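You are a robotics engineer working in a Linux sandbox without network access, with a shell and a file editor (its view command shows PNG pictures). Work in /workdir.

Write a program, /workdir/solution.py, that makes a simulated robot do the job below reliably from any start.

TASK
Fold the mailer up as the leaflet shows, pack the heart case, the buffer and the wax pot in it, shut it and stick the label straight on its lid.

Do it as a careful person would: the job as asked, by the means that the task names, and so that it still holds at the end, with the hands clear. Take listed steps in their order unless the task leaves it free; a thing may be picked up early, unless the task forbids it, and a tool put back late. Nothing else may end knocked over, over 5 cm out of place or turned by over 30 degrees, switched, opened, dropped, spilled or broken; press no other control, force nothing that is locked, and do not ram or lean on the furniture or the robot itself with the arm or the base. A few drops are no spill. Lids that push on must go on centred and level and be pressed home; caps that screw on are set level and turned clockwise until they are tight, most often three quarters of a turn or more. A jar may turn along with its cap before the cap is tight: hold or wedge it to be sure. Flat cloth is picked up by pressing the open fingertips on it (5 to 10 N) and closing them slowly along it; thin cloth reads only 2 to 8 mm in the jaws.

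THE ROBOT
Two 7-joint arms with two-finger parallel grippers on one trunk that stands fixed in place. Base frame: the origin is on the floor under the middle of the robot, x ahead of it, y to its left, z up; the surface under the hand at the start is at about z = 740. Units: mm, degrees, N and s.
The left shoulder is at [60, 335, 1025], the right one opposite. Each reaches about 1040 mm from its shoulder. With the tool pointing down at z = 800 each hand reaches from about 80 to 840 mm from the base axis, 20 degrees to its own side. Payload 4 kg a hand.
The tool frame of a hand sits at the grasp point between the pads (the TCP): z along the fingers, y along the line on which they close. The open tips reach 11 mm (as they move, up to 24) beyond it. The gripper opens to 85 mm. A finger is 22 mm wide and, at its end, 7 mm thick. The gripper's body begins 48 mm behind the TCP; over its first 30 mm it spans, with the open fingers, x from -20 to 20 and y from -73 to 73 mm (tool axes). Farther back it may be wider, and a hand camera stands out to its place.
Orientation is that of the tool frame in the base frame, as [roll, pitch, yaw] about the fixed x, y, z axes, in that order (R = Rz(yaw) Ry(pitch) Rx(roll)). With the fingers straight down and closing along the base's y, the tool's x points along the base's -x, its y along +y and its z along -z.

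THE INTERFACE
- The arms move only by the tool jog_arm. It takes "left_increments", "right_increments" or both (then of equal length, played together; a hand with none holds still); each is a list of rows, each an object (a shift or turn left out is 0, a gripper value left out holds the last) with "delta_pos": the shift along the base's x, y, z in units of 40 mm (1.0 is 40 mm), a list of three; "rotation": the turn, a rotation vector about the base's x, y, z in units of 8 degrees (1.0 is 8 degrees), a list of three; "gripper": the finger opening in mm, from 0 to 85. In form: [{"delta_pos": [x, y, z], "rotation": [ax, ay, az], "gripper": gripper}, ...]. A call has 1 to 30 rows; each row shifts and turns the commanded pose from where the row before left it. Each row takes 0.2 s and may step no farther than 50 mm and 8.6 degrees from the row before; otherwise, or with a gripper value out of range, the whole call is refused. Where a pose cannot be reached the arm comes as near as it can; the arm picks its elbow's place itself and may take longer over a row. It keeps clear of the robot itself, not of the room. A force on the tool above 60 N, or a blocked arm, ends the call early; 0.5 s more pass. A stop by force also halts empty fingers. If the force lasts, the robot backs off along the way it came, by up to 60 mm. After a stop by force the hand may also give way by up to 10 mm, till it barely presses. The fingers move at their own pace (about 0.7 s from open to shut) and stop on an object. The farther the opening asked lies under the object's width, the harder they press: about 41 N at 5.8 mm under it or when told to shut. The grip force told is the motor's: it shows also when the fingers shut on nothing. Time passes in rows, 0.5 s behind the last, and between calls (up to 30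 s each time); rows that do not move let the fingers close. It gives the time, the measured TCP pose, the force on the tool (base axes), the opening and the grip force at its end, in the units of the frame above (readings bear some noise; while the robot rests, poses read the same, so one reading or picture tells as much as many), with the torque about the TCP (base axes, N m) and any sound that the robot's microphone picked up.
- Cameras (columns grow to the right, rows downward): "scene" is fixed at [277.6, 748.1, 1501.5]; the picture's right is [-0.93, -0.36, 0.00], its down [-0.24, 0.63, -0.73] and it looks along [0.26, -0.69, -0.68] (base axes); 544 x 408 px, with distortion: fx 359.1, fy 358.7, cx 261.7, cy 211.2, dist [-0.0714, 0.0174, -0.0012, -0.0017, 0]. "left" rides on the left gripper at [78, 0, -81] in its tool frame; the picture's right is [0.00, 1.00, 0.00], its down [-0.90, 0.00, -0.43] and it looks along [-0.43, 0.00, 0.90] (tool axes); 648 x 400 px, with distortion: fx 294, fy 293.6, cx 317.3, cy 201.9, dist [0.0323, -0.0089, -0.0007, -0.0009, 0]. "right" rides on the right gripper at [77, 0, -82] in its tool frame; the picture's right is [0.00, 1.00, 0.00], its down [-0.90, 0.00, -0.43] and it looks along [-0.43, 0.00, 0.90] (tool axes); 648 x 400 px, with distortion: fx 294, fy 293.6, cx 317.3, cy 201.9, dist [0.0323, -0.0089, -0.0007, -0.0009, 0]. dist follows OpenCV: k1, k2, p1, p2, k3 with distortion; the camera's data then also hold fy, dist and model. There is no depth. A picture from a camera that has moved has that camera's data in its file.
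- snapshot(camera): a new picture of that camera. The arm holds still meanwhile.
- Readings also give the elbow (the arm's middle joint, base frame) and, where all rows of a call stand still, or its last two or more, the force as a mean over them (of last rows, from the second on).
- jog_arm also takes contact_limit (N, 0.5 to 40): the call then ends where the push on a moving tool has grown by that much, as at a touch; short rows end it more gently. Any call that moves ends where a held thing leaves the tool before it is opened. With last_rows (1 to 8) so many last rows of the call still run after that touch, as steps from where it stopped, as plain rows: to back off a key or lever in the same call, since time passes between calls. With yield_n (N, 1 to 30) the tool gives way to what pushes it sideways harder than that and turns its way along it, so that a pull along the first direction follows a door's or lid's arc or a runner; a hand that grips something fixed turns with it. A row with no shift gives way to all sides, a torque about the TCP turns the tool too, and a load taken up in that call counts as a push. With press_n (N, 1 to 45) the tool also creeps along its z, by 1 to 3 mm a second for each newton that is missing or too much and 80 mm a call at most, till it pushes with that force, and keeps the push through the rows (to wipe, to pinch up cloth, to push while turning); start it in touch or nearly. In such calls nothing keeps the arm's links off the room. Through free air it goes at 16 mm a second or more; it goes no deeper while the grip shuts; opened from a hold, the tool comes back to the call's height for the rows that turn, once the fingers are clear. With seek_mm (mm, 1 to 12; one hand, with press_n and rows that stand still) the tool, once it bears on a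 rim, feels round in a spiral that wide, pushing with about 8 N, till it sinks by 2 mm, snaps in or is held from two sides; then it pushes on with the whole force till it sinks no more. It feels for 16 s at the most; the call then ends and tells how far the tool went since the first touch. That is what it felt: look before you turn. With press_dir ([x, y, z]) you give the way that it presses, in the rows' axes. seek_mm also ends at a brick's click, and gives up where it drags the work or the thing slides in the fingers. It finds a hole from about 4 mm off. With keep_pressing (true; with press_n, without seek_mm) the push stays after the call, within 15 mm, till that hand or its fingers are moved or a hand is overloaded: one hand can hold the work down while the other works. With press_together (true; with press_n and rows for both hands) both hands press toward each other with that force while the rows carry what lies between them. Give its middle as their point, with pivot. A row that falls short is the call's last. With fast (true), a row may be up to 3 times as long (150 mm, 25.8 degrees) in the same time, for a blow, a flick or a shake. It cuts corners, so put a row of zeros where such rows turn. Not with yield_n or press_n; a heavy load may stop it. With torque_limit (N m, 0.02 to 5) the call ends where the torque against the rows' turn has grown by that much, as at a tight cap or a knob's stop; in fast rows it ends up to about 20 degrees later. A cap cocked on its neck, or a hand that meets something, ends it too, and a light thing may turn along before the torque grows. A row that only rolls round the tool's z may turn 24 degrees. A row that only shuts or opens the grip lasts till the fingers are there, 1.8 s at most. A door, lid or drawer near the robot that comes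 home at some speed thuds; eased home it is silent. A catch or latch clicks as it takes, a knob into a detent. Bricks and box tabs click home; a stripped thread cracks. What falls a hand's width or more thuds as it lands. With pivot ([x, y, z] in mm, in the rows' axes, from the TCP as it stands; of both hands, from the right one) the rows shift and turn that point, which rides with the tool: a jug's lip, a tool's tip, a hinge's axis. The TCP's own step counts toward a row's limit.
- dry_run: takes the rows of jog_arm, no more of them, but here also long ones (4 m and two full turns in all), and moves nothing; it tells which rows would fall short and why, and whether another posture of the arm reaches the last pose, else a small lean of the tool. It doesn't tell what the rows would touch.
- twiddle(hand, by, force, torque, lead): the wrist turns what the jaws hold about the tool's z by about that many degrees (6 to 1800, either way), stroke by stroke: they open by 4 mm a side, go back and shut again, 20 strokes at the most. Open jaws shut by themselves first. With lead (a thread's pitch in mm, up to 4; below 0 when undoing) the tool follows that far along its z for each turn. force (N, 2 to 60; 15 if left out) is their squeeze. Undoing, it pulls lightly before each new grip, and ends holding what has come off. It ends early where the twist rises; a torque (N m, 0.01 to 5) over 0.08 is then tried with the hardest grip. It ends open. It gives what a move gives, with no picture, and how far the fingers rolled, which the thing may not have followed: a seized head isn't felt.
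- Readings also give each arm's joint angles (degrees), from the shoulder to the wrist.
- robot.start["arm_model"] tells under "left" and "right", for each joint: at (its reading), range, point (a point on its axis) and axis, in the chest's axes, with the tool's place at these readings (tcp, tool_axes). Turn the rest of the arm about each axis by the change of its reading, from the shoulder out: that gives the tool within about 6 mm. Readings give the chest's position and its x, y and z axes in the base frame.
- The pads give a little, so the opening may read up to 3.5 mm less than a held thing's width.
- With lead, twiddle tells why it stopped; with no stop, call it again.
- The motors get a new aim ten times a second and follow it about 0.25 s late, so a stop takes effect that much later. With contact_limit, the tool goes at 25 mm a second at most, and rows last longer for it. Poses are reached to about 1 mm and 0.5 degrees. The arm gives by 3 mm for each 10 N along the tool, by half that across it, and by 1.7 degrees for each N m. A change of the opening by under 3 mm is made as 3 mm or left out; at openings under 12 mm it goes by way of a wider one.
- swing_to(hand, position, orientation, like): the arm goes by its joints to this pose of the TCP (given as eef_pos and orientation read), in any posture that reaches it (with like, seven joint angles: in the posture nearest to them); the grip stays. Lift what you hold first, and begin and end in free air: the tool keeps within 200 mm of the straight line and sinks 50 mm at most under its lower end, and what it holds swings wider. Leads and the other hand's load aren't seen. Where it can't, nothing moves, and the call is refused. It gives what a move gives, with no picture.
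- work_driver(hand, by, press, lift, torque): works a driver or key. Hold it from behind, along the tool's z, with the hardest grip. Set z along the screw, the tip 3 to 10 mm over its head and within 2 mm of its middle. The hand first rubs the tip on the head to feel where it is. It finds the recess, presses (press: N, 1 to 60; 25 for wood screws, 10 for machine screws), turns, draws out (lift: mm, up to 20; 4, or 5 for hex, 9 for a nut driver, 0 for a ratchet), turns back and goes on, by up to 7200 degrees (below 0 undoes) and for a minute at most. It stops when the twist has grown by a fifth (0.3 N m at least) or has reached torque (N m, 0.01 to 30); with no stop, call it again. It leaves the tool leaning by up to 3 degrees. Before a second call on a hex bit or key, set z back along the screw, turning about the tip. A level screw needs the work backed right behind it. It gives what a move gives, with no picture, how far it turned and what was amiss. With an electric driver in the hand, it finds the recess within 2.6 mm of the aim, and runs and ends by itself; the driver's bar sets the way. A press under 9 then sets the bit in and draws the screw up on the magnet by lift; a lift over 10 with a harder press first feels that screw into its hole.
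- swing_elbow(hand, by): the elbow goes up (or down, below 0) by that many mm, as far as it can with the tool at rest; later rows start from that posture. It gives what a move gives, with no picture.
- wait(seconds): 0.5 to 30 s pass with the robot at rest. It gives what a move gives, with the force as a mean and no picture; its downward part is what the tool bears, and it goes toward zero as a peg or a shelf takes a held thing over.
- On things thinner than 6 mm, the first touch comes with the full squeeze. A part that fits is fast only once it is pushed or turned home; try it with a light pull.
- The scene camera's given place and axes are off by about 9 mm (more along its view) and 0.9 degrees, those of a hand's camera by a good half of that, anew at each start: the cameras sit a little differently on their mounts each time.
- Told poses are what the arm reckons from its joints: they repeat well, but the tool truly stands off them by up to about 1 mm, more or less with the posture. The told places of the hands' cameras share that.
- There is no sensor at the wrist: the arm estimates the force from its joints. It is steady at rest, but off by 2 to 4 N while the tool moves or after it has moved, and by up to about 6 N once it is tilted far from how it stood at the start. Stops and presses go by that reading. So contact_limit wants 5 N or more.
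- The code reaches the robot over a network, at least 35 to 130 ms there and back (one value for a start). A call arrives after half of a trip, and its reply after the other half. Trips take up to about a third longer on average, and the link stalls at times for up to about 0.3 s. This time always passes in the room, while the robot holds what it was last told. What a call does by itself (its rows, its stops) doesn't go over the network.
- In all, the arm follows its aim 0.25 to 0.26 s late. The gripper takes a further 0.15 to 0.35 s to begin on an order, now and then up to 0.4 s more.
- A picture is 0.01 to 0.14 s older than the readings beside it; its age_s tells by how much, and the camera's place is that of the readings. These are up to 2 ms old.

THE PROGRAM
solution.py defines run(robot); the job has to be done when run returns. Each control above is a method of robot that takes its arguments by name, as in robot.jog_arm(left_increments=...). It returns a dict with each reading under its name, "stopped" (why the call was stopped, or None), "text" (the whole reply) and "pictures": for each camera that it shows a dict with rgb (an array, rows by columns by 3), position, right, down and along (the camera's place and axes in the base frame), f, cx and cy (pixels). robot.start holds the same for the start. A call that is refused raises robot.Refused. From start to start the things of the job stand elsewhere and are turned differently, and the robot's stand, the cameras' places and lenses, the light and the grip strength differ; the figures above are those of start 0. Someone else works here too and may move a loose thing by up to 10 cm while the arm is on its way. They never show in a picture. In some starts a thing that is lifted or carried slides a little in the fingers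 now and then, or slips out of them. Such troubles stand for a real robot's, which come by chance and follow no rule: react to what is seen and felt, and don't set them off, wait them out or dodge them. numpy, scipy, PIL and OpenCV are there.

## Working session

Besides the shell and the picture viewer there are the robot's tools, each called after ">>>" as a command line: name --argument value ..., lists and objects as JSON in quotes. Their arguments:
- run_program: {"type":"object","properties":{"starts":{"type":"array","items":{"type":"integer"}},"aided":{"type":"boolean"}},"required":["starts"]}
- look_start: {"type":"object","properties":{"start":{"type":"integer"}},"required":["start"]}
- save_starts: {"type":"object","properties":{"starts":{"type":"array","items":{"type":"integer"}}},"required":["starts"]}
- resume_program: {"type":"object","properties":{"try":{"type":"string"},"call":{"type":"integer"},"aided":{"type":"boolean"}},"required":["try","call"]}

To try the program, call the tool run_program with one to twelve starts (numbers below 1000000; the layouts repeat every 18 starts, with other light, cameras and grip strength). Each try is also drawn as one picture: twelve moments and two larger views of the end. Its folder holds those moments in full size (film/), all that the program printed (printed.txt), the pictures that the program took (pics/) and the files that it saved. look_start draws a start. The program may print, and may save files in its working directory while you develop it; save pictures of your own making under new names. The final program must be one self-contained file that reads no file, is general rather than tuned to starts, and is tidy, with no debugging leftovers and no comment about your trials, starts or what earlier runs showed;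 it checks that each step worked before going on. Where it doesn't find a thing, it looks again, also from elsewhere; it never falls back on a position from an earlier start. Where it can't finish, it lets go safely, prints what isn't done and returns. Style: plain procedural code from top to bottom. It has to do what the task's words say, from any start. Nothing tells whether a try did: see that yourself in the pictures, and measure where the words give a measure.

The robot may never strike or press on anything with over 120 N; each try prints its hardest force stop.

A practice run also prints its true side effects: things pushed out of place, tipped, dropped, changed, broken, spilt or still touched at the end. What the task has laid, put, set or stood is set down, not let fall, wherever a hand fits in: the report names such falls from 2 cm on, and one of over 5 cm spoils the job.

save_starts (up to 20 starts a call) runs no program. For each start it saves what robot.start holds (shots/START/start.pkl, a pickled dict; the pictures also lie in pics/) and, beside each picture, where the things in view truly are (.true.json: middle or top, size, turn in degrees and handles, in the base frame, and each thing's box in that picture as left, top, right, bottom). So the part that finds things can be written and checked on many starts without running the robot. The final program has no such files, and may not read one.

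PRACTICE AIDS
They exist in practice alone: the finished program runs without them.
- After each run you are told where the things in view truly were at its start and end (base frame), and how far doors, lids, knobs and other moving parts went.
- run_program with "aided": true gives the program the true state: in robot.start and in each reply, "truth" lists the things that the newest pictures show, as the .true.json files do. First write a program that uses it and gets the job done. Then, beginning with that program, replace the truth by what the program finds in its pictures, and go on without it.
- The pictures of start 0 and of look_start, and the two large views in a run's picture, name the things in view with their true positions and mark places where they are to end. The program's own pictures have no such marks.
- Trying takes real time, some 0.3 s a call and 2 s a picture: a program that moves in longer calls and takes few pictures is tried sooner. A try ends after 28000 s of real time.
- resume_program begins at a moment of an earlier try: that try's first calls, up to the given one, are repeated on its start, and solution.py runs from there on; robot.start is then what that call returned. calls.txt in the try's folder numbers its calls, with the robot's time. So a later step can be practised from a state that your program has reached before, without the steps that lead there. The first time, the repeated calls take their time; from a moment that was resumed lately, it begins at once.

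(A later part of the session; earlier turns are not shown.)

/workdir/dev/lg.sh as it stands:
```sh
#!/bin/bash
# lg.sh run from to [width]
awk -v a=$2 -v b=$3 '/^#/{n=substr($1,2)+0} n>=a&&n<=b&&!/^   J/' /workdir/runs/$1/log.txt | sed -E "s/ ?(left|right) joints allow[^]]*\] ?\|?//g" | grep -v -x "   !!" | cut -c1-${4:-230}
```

```bash
cd /workdir; grep -n MARK runs/069_start2/log.txt | tr '\n' ' '; echo; n=$(grep 'MARK pack' runs/069_start2/log.txt | awk '{print $3}'); dev/lg.sh 069_start2 $n 400 200
```

```text
25:MARK draw_aside1 12 34:MARK raise_front_wall2 16 65:MARK fold_walls3 31 70:MARK raise_back_wall4 33 99:MARK fold_side_wall5 47 147:MARK change_sides6 70 172:MARK fold_side_wall7 82 215:MARK pack8 102 222:MARK pick_up9 105 253:MARK pick_up10 120 278:MARK pick_up11 132 313:MARK shut_lid12 149 348:MARK crease_tuck_flap13 166 390:MARK stick_label14 186 406:MARK lay_label15 193 
#102 t204 level_wall_tops: L[-11.2,93.7,92.9] g0.0 F[0,1,-1] R[-11.9,-94.2,89.4] g0.0 F[0,-1,1] |[482,19,741]-4/0 liw=95 lwt=84
MARK pack8 102
#103 t206 pack: L[-30.1,199.4,320.0] g85.2 F[-2,0,0] R[-19.6,-249.8,200.3] g0.0 F[2,-3,-1] |[482,19,741]-4/0 
#104 t209 pack: L[-30.3,265.9,319.6] g85.2 F[-1,1,0] |[482,19,741]-4/0 
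#105 t210 pack: L[-14.9,265.2,139.9] g85.2 F[-2,2,2] |[482,19,741]-4/0 
MARK pick_up9 105
#106 t213 look_closely: L[110.6,333.9,138.5] g85.2 F[-2,1,1] |[482,19,741]-4/0 
#107 pic left look_closely
   find heart case [659.4 342.5  75.4] ([661.0, 343.0, 748.0], -104.0, 0)
#108 t214 pick_up: L[152.8,335.6,77.4] g78.4 F[0,1,2] |[482,19,741]-4/0 
#109 pic left pick_up
   find heart case [660.1 342.9  75.7] ([661.0, 343.0, 748.0], -104.0, 0)
#110 t216 pick_up: L[153.6,336.0,11.9] g78.4 F[0,2,1] |[482,19,741]-4/0 
#111 t218 pick_up: L[153.8,336.7,7.0] g55.2 F[0,1,2] |[482,19,741]-4/0 
#112 t221 stow: L[-15.8,264.8,41.7] g55.2 F[-1,1,-1] |[482,19,741]-4/0  h[-14,265,40]180/0
#113 t224 stow: L[2.6,-21.3,80.4] g55.2 F[0,1,1] |[482,19,741]-4/0  h[4,-22,79]180/0
#114 t225 stow: L[2.3,-21.1,11.7] g55.2 F[-1,2,9] R[-20.2,-250.0,200.2] g0.0 F[2,0,-1] |[482,19,741]-4/0  h[4,-21,11]180/0
#115 t227 stow: L[2.0,-21.3,13.3] g62.3 F[-1,1,2] |[482,19,741]-4/0 
#116 t227 stow: L[1.9,-20.2,33.8] g62.3 F[-1,-1,0] |[482,19,741]-4/0 
#117 t229 nudge_heart_case: L[2.1,-12.5,27.0] g0.0 F[0,0,1] |[482,19,741]-4/0 
#118 t231 nudge_heart_case: L[2.3,-41.5,26.9] g0.0 F[-2,0,0] |[481,-5,741]-4/0  h[4,-45,11]180/0
#119 t233 nudge_heart_case: L[-10.7,0.1,120.6] g0.0 F[0,1,0] |[481,-5,741]-4/0 
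#120 t235 pack: L[-16.1,265.0,140.1] g85.2 F[-1,0,0] |[481,-5,741]-4/0 
MARK pick_up10 120
#121 t238 look_closely: L[145.0,228.6,136.1] g85.2 F[-1,-1,2] |[481,-5,741]-4/0 
#122 pic left look_closely
   find wax pot [693.5 225.3 178.4] ([695.0, 226.0, 748.0], -112.0, 0)
#123 t240 pick_up: L[193.3,222.3,77.9] g71.9 F[1,1,1] |[481,-5,741]-4/0 
#124 pic left pick_up
   find wax pot [693.3 226.1  10.2] ([695.0, 226.0, 748.0], -112.0, 0)
#125 t242 pick_up: L[192.6,223.2,12.2] g71.9 F[-1,0,2] |[481,-5,741]-4/0 
#126 t244 pick_up: L[194.5,223.7,7.4] g49.9 F[0,0,2] |[481,-5,741]-4/0 
#127 t247 stow: L[-14.8,265.3,40.5] g49.9 F[-1,-1,0] |[481,-5,741]-4/0  w[-12,266,41]-127/0
#128 t249 stow: L[20.7,21.1,89.0] g49.9 F[-1,0,0] |[481,-5,741]-4/0  w[23,21,90]-127/0
#129 t250 stow: L[25.7,22.7,35.6] g49.9 F[-9,6,45] |[481,-5,741]-4/0 liw=86 lwt=94 w[28,23,36]-127/3
#130 t252 stow: L[25.4,18.4,35.1] g58.3 F[-5,0,41] |[481,-5,742]-4/0  w[28,22,12]-127/0
#131 t254 stow: L[-0.3,22.6,114.2] g56.1 F[-1,-1,0] |[480,-2,742]-4/0  w[25,26,12]-127/0
#132 t257 pack: L[-16.4,265.1,138.9] g85.2 F[0,1,-1] |[480,-2,742]-4/0 
MARK pick_up11 132
#133 t258 look_closely: L[-29.0,319.4,144.7] g85.2 F[0,0,0] |[480,-2,742]-4/0 
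#134 pic left look_closely
   find buffer [492.8 336.6  60.8] ([494.0, 338.0, 748.0], 61.0, 0)
#135 t260 pick_up: L[-14.3,318.6,74.5] g85.2 F[0,-1,1] R[-20.1,-250.0,200.2] g0.0 F[2,-1,2] |[480,-2,742]-4/0 
#136 pic left pick_up
   find buffer [494.9 336.8  60.4] ([494.0, 338.0, 748.0], 61.0, 0)
#137 t262 pick_up: L[-11.7,319.2,9.7] g85.2 F[-2,1,1] |[480,-2,742]-4/0 
#138 t263 pick_up: L[-11.8,319.1,4.6] g70.1 F[-2,1,1] |[480,-2,742]-4/0 
#139 t268 stow: L[-16.5,263.6,41.6] g70.1 F[-2,0,0] |[480,-2,742]-4/0  b[-15,263,45]-90/11
#140 t272 stow: L[-24.2,19.5,70.3] g70.1 F[-2,-1,1] |[480,-2,742]-4/0  b[-23,18,74]-90/11
#141 t273 stow: L[-23.8,27.5,25.6] g70.1 F[-5,3,24] |[480,0,741]-4/0  b[-23,26,29]-90/11
#142 t275 stow: L[-24.1,27.3,27.6] g76.0 F[-1,0,2] |[479,3,741]-4/0  b[-23,30,11]-90/0
#143 t276 stow: L[-24.8,13.6,110.4] g76.0 F[-1,2,0] |[479,3,741]-4/0 
#144 t278 pack: L[-11.3,-12.8,109.2] g0.0 F[-1,1,1] |[479,3,741]-4/0 
#145 t280 nudge_heart_case: L[1.1,-38.7,26.4] g0.0 F[-1,1,1] |[479,3,741]-4/0 
#146 t282 nudge_heart_case: L[1.1,-30.8,26.2] g0.0 F[-2,-1,0] |[480,4,741]-4/0 
#147 t283 nudge_heart_case: L[-12.3,-0.5,119.6] g0.0 F[0,0,-1] R[-20.1,-250.0,200.1] g0.0 F[-1,-2,-2] |[480,4,741]-4/0 
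#148 t285 packed: L[13.4,-0.6,128.6] g85.2 F[-1,0,2] |[480,4,741]-4/0 
#149 pic left packed
   packed ['heart case', 'wax pot', 'buffer']
MARK shut_lid12 149
#150 t291 fold_wings: L[-50.7,170.0,178.7] g0.0 F[0,0,0] R[-19.3,-169.6,210.3] g36.0 F[1,-3,0] |[480,4,741]-4/0  h[2,-38,11]180/0
#151 t292 fold_wings: L[-49.6,170.1,179.2] g0.0 F[-1,1,0] |[480,4,741]-4/0 
#152 t294 take_corner: R[59.2,-57.7,172.7] g36.0 F[0,-3,2] |[480,4,741]-4/0 
#153 t296 take_corner: R[58.8,-57.2,172.3] g2.8 F[0,-4,2] |[480,4,741]-4/0 
#154 t298 fold_wing: L[83.6,132.5,136.2] g0.0 F[-1,0,-1] |[481,4,742]-4/0 
#155 t302 fold_wing: L[43.7,43.1,136.1] g0.0 F[-5,2,-1] R[60.1,-57.1,172.7] g2.8 F[3,-3,1] |[483,4,742]-5/0 llw=172 b[-19,33,11]-90/0 w[30,31,12]-128/0
#156 t307 fold_wing: |[483,4,742]-5/0 
#157 t310 fold_wing: L[-0.1,160.0,150.2] g0.0 F[-1,0,0] |[482,4,741]-4/0 llw=100 w[27,30,11]-127/0
#158 t312 fold_wings: L[9.8,169.9,220.3] g36.0 F[0,0,-1] |[482,4,742]-4/0 
#159 t314 take_corner: L[58.7,58.6,174.2] g36.0 F[-1,1,0] |[482,3,742]-4/0 llw=133
#160 t316 take_corner: L[57.6,57.4,172.8] g5.6 F[-2,0,1] |[482,4,741]-4/0 llw=172
#161 t318 fold_wings: L[59.0,58.3,172.7] g5.6 F[0,0,2] R[58.7,-58.1,172.7] g30.1 F[1,-1,0] |[485,4,741]-3/0  h[8,-37,11]181/0
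#162 t320 fold_wings: R[9.9,-190.8,200.3] g0.0 F[0,-3,0] |[485,3,742]-3/0 
#163 t322 fold_wing: R[83.6,-131.7,136.2] g0.0 F[1,-2,0] |[485,3,741]-2/0 
#164 t326 fold_wing: R[44.4,-42.6,136.2] g0.0 F[-2,-4,-2] |[487,3,741]-2/0 rlw=172
#165 t331 fold_wing: |[488,2,741]-2/0 
#166 t333 fold_wing: R[0.1,-160.2,150.5] g0.0 F[3,-2,0] |[487,2,741]-2/0 rlw=100
MARK crease_tuck_flap13 166
#167 t334 crease_tuck_flap: R[-13.8,-103.8,81.4] g14.3 F[2,-6,8] |[488,3,741]-2/0 fw=90
#168 t336 crease_tuck_flap: L[59.0,59.6,172.7] g5.6 F[0,3,0] R[-12.7,-104.1,68.4] g20.5 F[-2,-10,25] |[488,4,741]-2/0 
#169 t338 crease_tuck_flap: L[58.4,58.3,172.6] g23.9 F[-2,1,0] |[488,4,741]-2/0 llw=140
#170 t340 crease_tuck_flap: L[58.3,59.0,239.9] g30.1 F[0,0,0] |[488,5,741]-2/0 llw=104
#171 t342 crease_tuck_flap: L[58.2,58.4,240.0] g3.1 F[1,0,1] |[488,5,741]-2/0 
#172 t347 crease_tuck_flap: L[17.9,58.1,191.7] g2.8 F[-3,-1,3] R[-12.6,-102.2,67.2] g20.8 F[1,-5,19] |[491,6,741]-3/0 tf=89 b[-13,34,11]-89/0 w[36,34,11]-126/0
#173 t349 crease_tuck_flap: L[25.7,58.4,222.8] g2.8 F[-2,-1,1] |[491,6,741]-3/0 lid=2 tf=48
#174 t350 crease_tuck_flap: L[25.7,59.4,222.3] g23.9 F[-1,0,0] |[491,6,741]-3/0 
#175 t355 crease_tuck_flap: L[70.9,1.6,240.6] g44.0 F[-1,1,0] |[491,6,741]-3/0 
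#176 t359 tuck_in: L[-12.3,0.8,124.9] g51.1 F[-4,0,9] |[491,6,741]-3/0 lid=47 tf=99
#177 t361 tuck_in: L[-18.7,0.7,107.9] g54.2 F[4,1,22] |[491,6,741]-3/0 lid=54 rlw=103 tf=105
#178 t362 tuck_in: L[-23.7,2.1,110.1] g52.4 F[10,2,15] R[-13.0,-100.7,67.2] g21.7 F[0,-5,21] |[487,9,741]-1/0  h[9,-32,11]183/0 b[-19,36,11]-87/0 w[31,37,11]-124/0
#179 t364 tuck_in: L[-40.7,1.2,97.3] g52.4 F[0,1,4] R[-13.1,-100.5,67.3] g22.0 F[-1,-2,20] |[486,9,741]-1/0 lid=71 rlw=122 tf=65
#180 t366 tuck_in: L[-35.4,0.8,92.1] g55.2 F[12,5,34] gap21/173 |[486,9,741]-1/0 lid=74 riw=93 rlw=127 rwt=86 tf=71
#181 t369 tuck_in: L[-35.2,0.7,90.3] g55.2 F[13,5,32] gap20/173 |[485,9,741]-1/0 riw=91 rlw=146 rwt=88 tf=74
#182 t371 tuck_in: L[-48.6,1.4,99.8] g49.6 F[0,1,3] R[-13.6,-101.6,68.4] g19.5 F[-1,-2,6] |[485,9,741]-1/0 rlw=127 tf=58
   !! stopped in row 3 (left hand): the held thing left the tool; the commanded pose is now the measured one
#183 t372 tuck_in: R[-13.6,-101.5,67.9] g20.5 F[-2,-5,25] |[485,9,741]-1/0 
#184 t374 shut_lid: L[19.8,149.8,199.2] g85.2 F[-1,0,-2] |[485,9,741]-1/0 lid=58 rlw=104
#185 t376 shut_lid: R[0.4,-120.4,198.5] g85.2 F[2,-3,0] |[487,24,741]-1/0 lid=36 rlw=100 h[9,-17,11]184/0 b[-19,51,11]-87/0 w[29,53,11]-124/0
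#186 pic right refit
   fit [484.1  24.3  -0.7] 0.49 (487.0, 24.0, -1.0)
MARK stick_label14 186
#187 t378 look_closely: R[83.8,-412.1,198.9] g85.2 F[1,0,0] |[487,24,741]-1/0 
#188 pic right look_closely
   find label [ 594.8 -393.   -14.4] ([596.0, -393.0, 815.0], -104.0, 0)
   choose_swivel -15
#189 t383 peel_label: R[-69.7,34.6,87.5] g31.9 F[-1,-3,-3] |[487,24,741]-1/0 
#190 t384 peel_label: R[-29.1,34.3,79.3] g31.9 F[0,-1,-1] |[487,24,741]-1/0 
#191 t385 peel_label: R[-30.2,34.0,83.6] g0.3 F[-3,-2,6] |[487,24,741]-1/0  l[1,-1,82]-90/0
#192 t388 peel_label: R[-20.6,34.5,90.8] g0.3 F[-2,1,6] |[487,24,741]-1/0  l[2,-2,89]-90/0
#193 t392 peel_label: R[7.2,34.0,212.0] g0.3 F[2,-3,1] |[487,24,741]-1/0  l[19,1,181]-94/67
MARK lay_label15 193
#194 t395 lay_label: L[9.6,71.1,89.8] g0.0 F[0,1,0] R[13.4,13.9,159.8] g0.3 F[2,-1,0] gap16/115 |[490,12,741]-2/0 llw=108 lid=40 h[9,-35,11]179/0 b[-15,36,11]-91/0 w[34,34,11]-128/0 l[28,-19,131]-93/5
#195 t396 lay_label: L[10.4,73.6,80.8] g0.0 F[-2,-1,21] gap25/118 |[490,12,742]-2/0 llw=103
#196 t400 lay_label: R[-9.6,14.1,120.2] g0.3 F[18,-6,49] gap7/138 |[489,12,742]-3/0 llw=156 lid=66 l[16,-20,105]-92/24
```

```bash
cd /workdir; grep -n MARK runs/069_start17/log.txt | tr '\n' ' '; echo; n=$(grep 'MARK pack' runs/069_start17/log.txt | awk '{print $3}'); grep -n '!! stopped' runs/069_start17/log.txt | cut -c1-200;  dev/lg.sh 069_start17 $n 400 190 | grep -v smooth_label
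```

```text
25:MARK draw_aside1 12 34:MARK raise_front_wall2 16 65:MARK fold_walls3 31 70:MARK raise_back_wall4 33 99:MARK fold_side_wall5 47 134:MARK change_sides6 63 159:MARK fold_side_wall7 75 202:MARK pack8 95 209:MARK pick_up9 98 240:MARK pick_up10 113 266:MARK pick_up11 125 292:MARK pick_up12 137 317:MARK pick_up13 149 352:MARK shut_lid14 166 387:MARK crease_tuck_flap15 183 432:MARK stick_label16 204 448:MARK lay_label17 211 
122:   !! stopped in row 1 (right hand): the held thing left the tool; the commanded pose is now the measured one
182:   !! stopped in row 1 (left hand): the held thing left the tool; the commanded pose is now the measured one
259:   !! stopped in row 4 (left hand): the force on the tool passed its limit at 60 N (the readings are from after the stop); the commanded pose is now the measured one
285:   !! stopped in row 4 (left hand): the force on the tool passed its limit at 60 N (the readings are from after the stop); the commanded pose is now the measured one
412:   !! stopped in row 1 (left hand): the held thing left the tool; the commanded pose is now the measured one
423:   !! stopped in row 3 (left hand): the held thing left the tool; the commanded pose is now the measured one
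#95 t194 level_wall_tops: L[-12.4,94.8,92.4] g0.0 F[0,0,1] R[-12.4,-93.9,89.5] g0.0 F[1,0,0] |[451,148,741]4/0 liw=89 lwt=90
MARK pack8 95
#96 t196 pack: L[-30.5,200.3,318.8] g84.7 F[1,1,-1] R[-20.4,-249.2,200.7] g0.0 F[0,2,1] |[451,148,741]4/0 
#97 t200 pack: L[-29.8,265.5,319.8] g84.7 F[0,-1,-1] R[-20.6,-249.9,199.6] g0.0 F[0,2,1] |[451,148,741]4/0 
#98 t201 pack: L[-15.5,264.2,139.9] g84.7 F[0,0,0] |[451,148,741]4/0 
MARK pick_up9 98
#99 t203 look_closely: L[120.8,303.8,141.7] g84.7 F[0,0,1] |[451,148,741]4/0 
#100 pic left look_closely
   find heart case [583.4 467.3 -30.1] ([584.0, 468.0, 748.0], 149.0, 0)
#101 t205 pick_up: L[154.6,309.9,77.6] g77.9 F[1,0,0] |[451,148,741]4/0 
#102 pic left pick_up
   find heart case [583.4 466.7 -30.6] ([584.0, 468.0, 748.0], 149.0, 0)
#103 t206 pick_up: L[155.3,309.5,13.1] g77.9 F[1,0,0] |[451,148,741]4/0 
#104 t208 pick_up: L[154.2,309.8,6.6] g55.1 F[1,0,0] |[451,148,741]4/0 
#105 t213 stow: L[-14.9,265.1,41.6] g55.1 F[0,0,-2] |[451,148,741]4/0  h[-15,265,43]0/0
#106 t215 stow: L[3.5,-20.3,79.2] g55.1 F[-1,1,0] |[451,148,741]4/0  h[3,-20,81]0/0
#107 t217 stow: L[3.5,-19.6,9.3] g55.1 F[-1,-1,3] |[451,148,741]4/0  h[3,-20,11]0/0
#108 t218 stow: L[3.2,-19.6,9.1] g62.3 F[0,0,1] |[451,148,741]4/0 
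#109 t219 stow: L[3.2,-19.6,33.5] g62.3 F[0,0,0] |[451,148,741]4/0 
#110 t221 nudge_heart_case: L[3.5,-11.6,26.4] g0.0 F[0,-1,0] |[451,148,741]4/0 
#111 t223 nudge_heart_case: L[3.4,-40.3,26.2] g0.0 F[0,-1,-1] |[453,124,741]4/0  h[4,-44,11]0/0
#112 t224 nudge_heart_case: L[-9.3,0.4,119.8] g0.0 F[1,0,0] |[453,124,741]4/0 
#113 t227 pack: L[-14.2,265.6,139.5] g85.1 F[0,-1,-1] |[453,124,741]4/0 
MARK pick_up10 113
#114 t228 look_closely: L[35.2,294.5,145.1] g85.1 F[0,-1,0] |[453,124,741]4/0 
#115 pic left look_closely
   find wax pot [479.2 446.5 131.9] ([478.0, 447.0, 748.0], -138.0, 0)
#116 t230 pick_up: L[49.1,295.4,78.0] g72.6 F[-1,-1,1] |[453,124,741]4/0 
#117 pic left pick_up
   find wax pot [477.8 446.  108. ] ([478.0, 447.0, 748.0], -138.0, 0)
#118 t232 pick_up: L[46.9,294.8,12.7] g72.6 F[-1,0,1] |[453,124,741]4/0 
#119 t233 pick_up: L[47.9,296.2,7.5] g49.8 F[0,0,1] |[453,124,741]4/0 
#120 t236 stow: L[-14.9,264.9,41.1] g49.8 F[0,0,-1] |[453,124,741]4/0  w[-13,264,42]149/0
#121 t239 stow: L[20.6,21.4,89.3] g49.8 F[0,0,1] |[453,124,741]4/0  w[21,22,90]149/0
#122 t240 stow: L[26.9,25.0,36.9] g49.8 F[0,0,4] |[452,127,741]4/0 liw=86 lwt=95 h[3,-41,11]0/0 w[28,25,38]149/3
   !! stopped in row 4 (left hand): the force on the tool passed its limit at 60 N (the readings are from after the stop); the commanded pose is now the measured one
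#123 t246 stow: L[47.6,296.3,8.7] g49.8 F[-1,0,0] |[452,127,741]4/0  w[49,297,9]-142/1
#124 t248 stow: L[46.9,295.1,11.4] g64.2 F[-1,0,1] |[452,127,741]4/0 
#125 t249 stow: L[46.7,294.7,127.7] g64.2 F[0,0,2] |[452,127,741]4/0 
MARK pick_up11 125
#126 t251 look_closely: L[33.3,293.9,145.7] g85.1 F[0,1,0] |[452,127,741]4/0 
#127 pic left look_closely
   find wax pot [479.3 446.4 122.2] ([478.0, 447.0, 748.0], -137.0, 0)
#128 t252 pick_up: L[47.7,294.5,78.0] g72.6 F[-1,0,2] |[452,127,741]4/0 
#129 pic left pick_up
   find wax pot [477.6 446.   68.2] ([478.0, 447.0, 748.0], -137.0, 0)
#130 t254 pick_up: L[46.8,294.7,13.2] g72.6 F[-1,-1,1] |[452,127,741]4/0 
#131 t255 pick_up: L[47.5,296.2,8.1] g49.8 F[0,0,0] |[452,127,741]4/0 
#132 t258 stow: L[-14.9,264.0,41.8] g49.8 F[0,-1,0] |[452,127,741]4/0  w[-14,264,42]150/0
#133 t262 stow: L[20.7,22.0,89.4] g49.8 F[0,-1,-1] |[452,127,741]4/0  w[20,23,89]150/0
#134 t264 stow: L[27.6,24.4,36.3] g49.8 F[0,0,0] |[452,139,741]2/0  h[4,-31,11]-2/0 w[28,25,36]150/2
   !! stopped in row 4 (left hand): the force on the tool passed its limit at 60 N (the readings are from after the stop); the commanded pose is now the measured one
#135 t269 stow: L[47.0,296.5,8.3] g49.8 F[1,0,0] |[452,139,741]2/0  w[48,297,9]-141/0
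#136 t271 stow: L[46.6,295.3,11.2] g64.2 F[0,-1,-1] |[452,139,741]2/0 
#137 t272 stow: L[45.6,294.9,127.7] g64.2 F[1,-1,0] |[452,139,741]2/0 
MARK pick_up12 137
#138 t274 look_closely: L[32.9,293.1,146.4] g85.1 F[0,-1,-1] |[452,139,741]2/0 
#139 pic left look_closely
   find wax pot [478.6 445.9 121.9] ([478.0, 447.0, 748.0], -137.0, 0)
#140 t276 pick_up: L[47.2,293.9,78.3] g72.6 F[0,1,0] |[452,139,741]2/0 
#141 pic left pick_up
   find wax pot [477.3 445.6 108.7] ([478.0, 447.0, 748.0], -137.0, 0)
#142 t277 pick_up: L[45.6,293.8,13.4] g72.6 F[0,0,0] |[452,139,741]2/0 
#143 t279 pick_up: L[46.1,295.4,8.3] g49.8 F[-1,0,0] |[452,139,741]2/0 
#144 t282 stow: L[-14.8,265.0,41.5] g49.8 F[1,0,-1] |[452,139,741]2/0  w[-13,264,42]150/0
#145 t285 stow: L[19.6,21.2,89.8] g49.8 F[0,-1,-1] |[452,139,741]2/0  w[20,22,89]150/0
#146 t286 stow: L[25.9,21.4,21.2] g49.8 F[-8,4,24] |[452,138,741]2/0  w[27,21,21]150/1
#147 t289 stow: L[25.4,21.9,22.8] g56.2 F[-1,1,1] |[452,142,741]2/0  h[3,-29,11]-2/0 w[26,23,11]153/0
#148 t290 stow: L[-0.8,22.4,115.0] g56.2 F[0,-1,0] |[452,142,741]2/0 
#149 t293 pack: L[-15.6,264.8,139.7] g85.1 F[0,0,0] |[452,142,741]2/0 
MARK pick_up13 149
#150 t295 look_closely: L[219.8,201.6,135.2] g85.1 F[0,0,1] |[452,142,741]2/0 
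#151 pic left look_closely
   find buffer [710.7 367.7  37.2] ([711.0, 368.0, 748.0], 37.0, 0)
#152 t297 pick_up: L[274.0,202.1,74.1] g85.1 F[0,-1,0] |[452,142,741]2/0 
#153 pic left pick_up
   find buffer [713.3 366.3  37.1] ([711.0, 368.0, 748.0], 37.0, 0)
#154 t298 pick_up: L[277.3,200.2,9.5] g85.1 F[-1,0,0] |[452,142,741]2/0 
#155 t300 pick_up: L[277.1,200.3,4.0] g69.9 F[-1,0,0] |[452,142,741]2/0 
#156 t304 stow: L[-15.0,264.0,41.4] g69.9 F[0,0,-1] |[452,142,741]2/0  b[-13,263,45]-90/11
#157 t307 stow: L[-22.4,18.9,69.6] g69.9 F[0,1,0] |[452,142,741]2/0  b[-21,19,73]-90/11
#158 t308 stow: L[-22.0,25.6,24.4] g70.3 F[-5,0,25] |[452,142,741]2/0  b[-21,25,30]-91/6
#159 t310 stow: L[-22.0,25.8,26.6] g76.4 F[-1,0,0] |[452,142,741]2/0  b[-20,26,20]-91/15
#160 t311 stow: L[-22.7,13.9,109.7] g76.4 F[1,1,-1] |[452,142,741]2/0 
#161 t313 pack: L[-9.4,-12.4,109.2] g0.0 F[0,0,0] |[452,142,741]2/0 
#162 t314 nudge_heart_case: L[3.7,-38.8,26.5] g0.0 F[0,-1,0] |[452,142,741]2/0 
#163 t316 nudge_heart_case: L[3.0,-30.9,26.1] g0.0 F[0,0,0] |[452,143,741]2/0 
#164 t317 nudge_heart_case: L[-10.3,-0.0,119.6] g0.0 F[-1,1,0] |[452,143,741]2/0 
#165 t320 packed: L[15.7,-0.4,129.0] g85.1 F[0,1,0] |[452,143,741]2/0 
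#166 pic left packed
   packed ['heart case', 'wax pot', 'buffer']
MARK shut_lid14 166
#167 t325 fold_wings: L[-49.4,168.5,179.4] g0.0 F[0,0,-1] R[-19.4,-169.3,210.1] g36.1 F[1,1,1] |[452,143,741]2/0 
#168 t336 fold_wings: L[-50.4,170.1,179.3] g0.0 F[0,-1,-2] |[452,143,741]2/0 
#169 t339 take_corner: R[59.6,-57.9,173.5] g36.1 F[1,1,0] |[452,143,741]2/0 
#170 t341 take_corner: R[59.8,-57.0,172.8] g2.7 F[1,2,0] |[452,141,742]4/0 
#171 t343 fold_wing: L[83.4,131.5,135.8] g0.0 F[0,-1,-2] |[452,141,742]4/0 
#172 t346 fold_wing: L[44.3,41.7,135.7] g0.0 F[-3,1,-2] |[453,140,742]3/0 llw=172
#173 t351 fold_wing: |[453,141,742]3/0 
#174 t353 fold_wing: L[-0.5,159.7,150.5] g0.0 F[0,-1,-2] |[452,141,742]4/0 llw=100
#175 t354 fold_wings: L[9.8,169.5,220.8] g36.1 F[0,-1,-3] |[452,141,742]4/0 
#176 t357 take_corner: L[57.9,56.5,182.7] g38.4 F[-3,-1,15] |[452,141,744]4/2 llw=134 lid=3 b[-21,27,23]-89/15
#177 t358 take_corner: L[59.4,52.0,185.2] g2.7 F[0,-6,22] |[452,141,742]4/0 llw=172 lid=1 b[-21,28,20]-90/15
#178 t360 fold_wings: R[58.9,-56.5,172.8] g30.0 F[0,2,2] |[452,141,742]4/0 
#179 t362 fold_wings: R[10.4,-188.9,200.8] g0.0 F[0,4,2] |[452,141,742]4/0 
#180 t365 fold_wing: R[84.2,-130.9,136.7] g0.0 F[-2,2,1] |[452,142,742]4/0 
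#181 t368 fold_wing: L[60.7,53.3,185.0] g2.7 F[1,-4,20] R[44.0,-42.4,136.3] g0.0 F[-3,2,0] |[454,141,744]5/2 lid=3 rlw=172 h[7,-30,13]1/2
#182 t373 fold_wing: |[454,142,743]5/2 
#183 t375 fold_wing: R[0.5,-159.9,151.2] g0.0 F[-1,2,1] |[454,142,742]4/1 rlw=100
MARK crease_tuck_flap15 183
#184 t376 crease_tuck_flap: R[-15.2,-100.5,78.6] g14.1 F[0,3,2] |[453,142,742]4/1 
#185 t378 crease_tuck_flap: R[-14.5,-97.7,64.6] g16.3 F[-1,5,13] |[453,142,741]4/0 lid=1
#186 t380 crease_tuck_flap: L[59.5,54.4,185.1] g23.9 F[0,-1,-1] |[453,142,742]4/0 llw=104
#187 t382 crease_tuck_flap: L[58.4,57.6,239.7] g30.0 F[-1,-1,-2] |[453,142,742]4/0 
#188 t383 crease_tuck_flap: L[58.2,57.1,239.8] g2.7 F[-1,-1,-2] |[453,142,742]4/0 
#189 t388 crease_tuck_flap: L[17.6,57.7,191.9] g3.0 F[-2,0,4] |[454,142,741]4/0 lid=-1 tf=91
#190 t390 crease_tuck_flap: L[25.8,57.3,223.0] g3.0 F[0,0,0] |[454,142,741]4/0 tf=49
#191 t391 crease_tuck_flap: L[25.4,57.5,223.1] g23.9 F[-1,-1,-2] |[454,142,742]4/0 lid=1
#192 t397 crease_tuck_flap: L[70.1,0.1,241.3] g44.1 F[0,0,-1] |[454,142,742]4/0 
#193 t401 tuck_in: L[-14.5,-0.4,123.8] g50.9 F[-2,1,3] |[454,142,741]4/0 lid=47 tf=105
#194 t402 tuck_in: L[-23.2,0.2,97.3] g50.2 F[-1,0,3] |[454,142,741]4/0 lid=64 rlw=110 tf=110
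#195 t404 tuck_in: L[-33.1,0.3,101.4] g46.7 F[1,-1,1] R[-14.3,-98.4,64.5] g16.7 F[-1,2,3] |[453,142,741]5/0 rlw=112 tf=106
   !! stopped in row 1 (left hand): the held thing left the tool; the commanded pose is now the measured one
#196 t405 tuck_in: L[-31.6,0.1,100.3] g47.1 F[0,0,4] R[-14.2,-98.4,64.5] g16.7 F[-2,4,12] |[453,142,741]5/0 
#197 t406 tuck_in: L[-39.0,0.3,97.3] g52.8 F[3,0,3] |[453,142,741]5/0 lid=70 rlw=120 tf=104
#198 t408 tuck_in: L[-35.7,-1.4,85.9] g59.7 F[16,2,25] R[-17.5,-99.4,62.8] g17.5 F[-6,2,12] gap16/169 |[446,141,741]7/0 lid=75 riw=89 rlw=144 rwt=91 tf=102 h[-1,-29,11]3/0 b[-29,27,20]-86/15
#199 t411 tuck_in: L[-36.8,-1.3,84.7] g60.0 F[15,1,23] gap15/171 |[445,141,741]8/0 riw=85 rlw=147 rwt=95
#200 t413 tuck_in: L[-50.9,-0.2,98.3] g51.3 F[0,-1,1] R[-15.9,-99.3,62.3] g17.1 F[1,2,2] |[449,141,741]6/0 rlw=131 h[2,-29,11]2/0 b[-25,27,20]-88/15 w[23,25,11]157/0
   !! stopped in row 3 (left hand): the held thing left the tool; the commanded pose is now the measured one
#201 t414 tuck_in: R[-15.8,-99.4,62.3] g17.1 F[-1,4,9] |[450,141,741]6/0 
#202 t416 shut_lid: L[20.4,150.1,199.4] g85.1 F[1,-1,-2] |[450,140,741]5/0 rlw=128
#203 t418 shut_lid: R[0.2,-119.3,199.8] g85.1 F[1,2,2] |[462,135,741]-1/0 lid=62 rlw=100 tf=106 h[11,-35,11]-4/0 b[-9,31,11]-95/0 w[38,22,11]149/0
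#204 pic right refit
   fit [459.8 134.   -0.9] 0.49 (462.0, 135.0, -1.0)
MARK stick_label16 204
#205 t421 look_closely: R[165.2,-294.6,195.0] g85.1 F[-1,1,0] |[462,135,741]-1/0 
#206 pic right look_closely
   find label [ 668.  -150.8  -24.1] ([668.0, -149.0, 815.0], -114.0, 0)
   choose_swivel 0
#207 t425 peel_label: R[-66.2,33.4,88.2] g31.9 F[-2,1,-2] |[462,135,741]-1/0 
#208 t426 peel_label: R[-25.7,34.1,80.3] g31.9 F[-2,-1,-1] |[462,135,741]-1/0 
#209 t428 peel_label: R[-24.9,34.0,80.8] g0.4 F[-1,-1,0] |[462,135,741]-1/0  l[0,1,82]-90/0
#210 t430 peel_label: R[-19.5,34.3,85.9] g0.4 F[0,0,-4] |[462,135,741]-1/0  l[1,-2,89]-90/0
#211 t434 peel_label: R[8.2,33.5,210.7] g0.4 F[0,0,-2] |[462,135,741]-1/0  l[17,1,184]-94/66
MARK lay_label17 211
#212 t437 lay_label: L[10.5,70.3,91.0] g0.0 F[0,-2,-1] R[15.7,13.2,160.1] g0.4 F[1,1,0] |[461,135,741]-1/0 lid=81 tf=97 l[27,-20,133]-95/62
#213 t438 lay_label: L[11.0,70.1,87.5] g0.0 F[-2,-5,35] |[461,135,741]-1/0 lid=84 tf=95
#214 t442 lay_label: L[10.5,70.4,84.7] g0.0 F[-2,-5,28] R[-22.0,13.4,92.0] g0.4 F[-1,-1,9] |[461,135,741]-1/0 llw=112 lid=87 tf=92 h[6,-25,11]1/0 b[-18,39,11]-90/2 l[2,-20,92]-90/3
#215 t444 lay_label: L[35.0,9.4,81.2] g0.0 F[-1,-3,18] R[-21.9,13.5,85.3] g0.4 F[2,2,-4] |[462,135,741]-1/0 llw=126 lid=91 tf=88 w[35,32,11]154/0 l[2,-20,86]-90/2
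#216 t446 lay_label: R[-24.5,14.1,90.1] g12.2 F[0,1,0] |[462,135,741]-1/0 lwt=93
#217 t448 lay_label: R[-36.9,14.7,103.8] g12.2 F[1,0,0] |[462,135,741]-1/0  l[2,-20,76]-90/2
#218 t450 lay_label: R[-60.5,14.8,129.6] g12.2 F[0,1,-1] |[462,135,741]-1/0 
#219 t452 lay_label: L[10.9,73.2,79.8] g0.0 F[-3,-3,16] |[462,135,741]-1/0 
#232 pic right stick_label
   find label [461.1 112.8   0.1] ([461.0, 115.0, 816.0], -91.0, 2)
```

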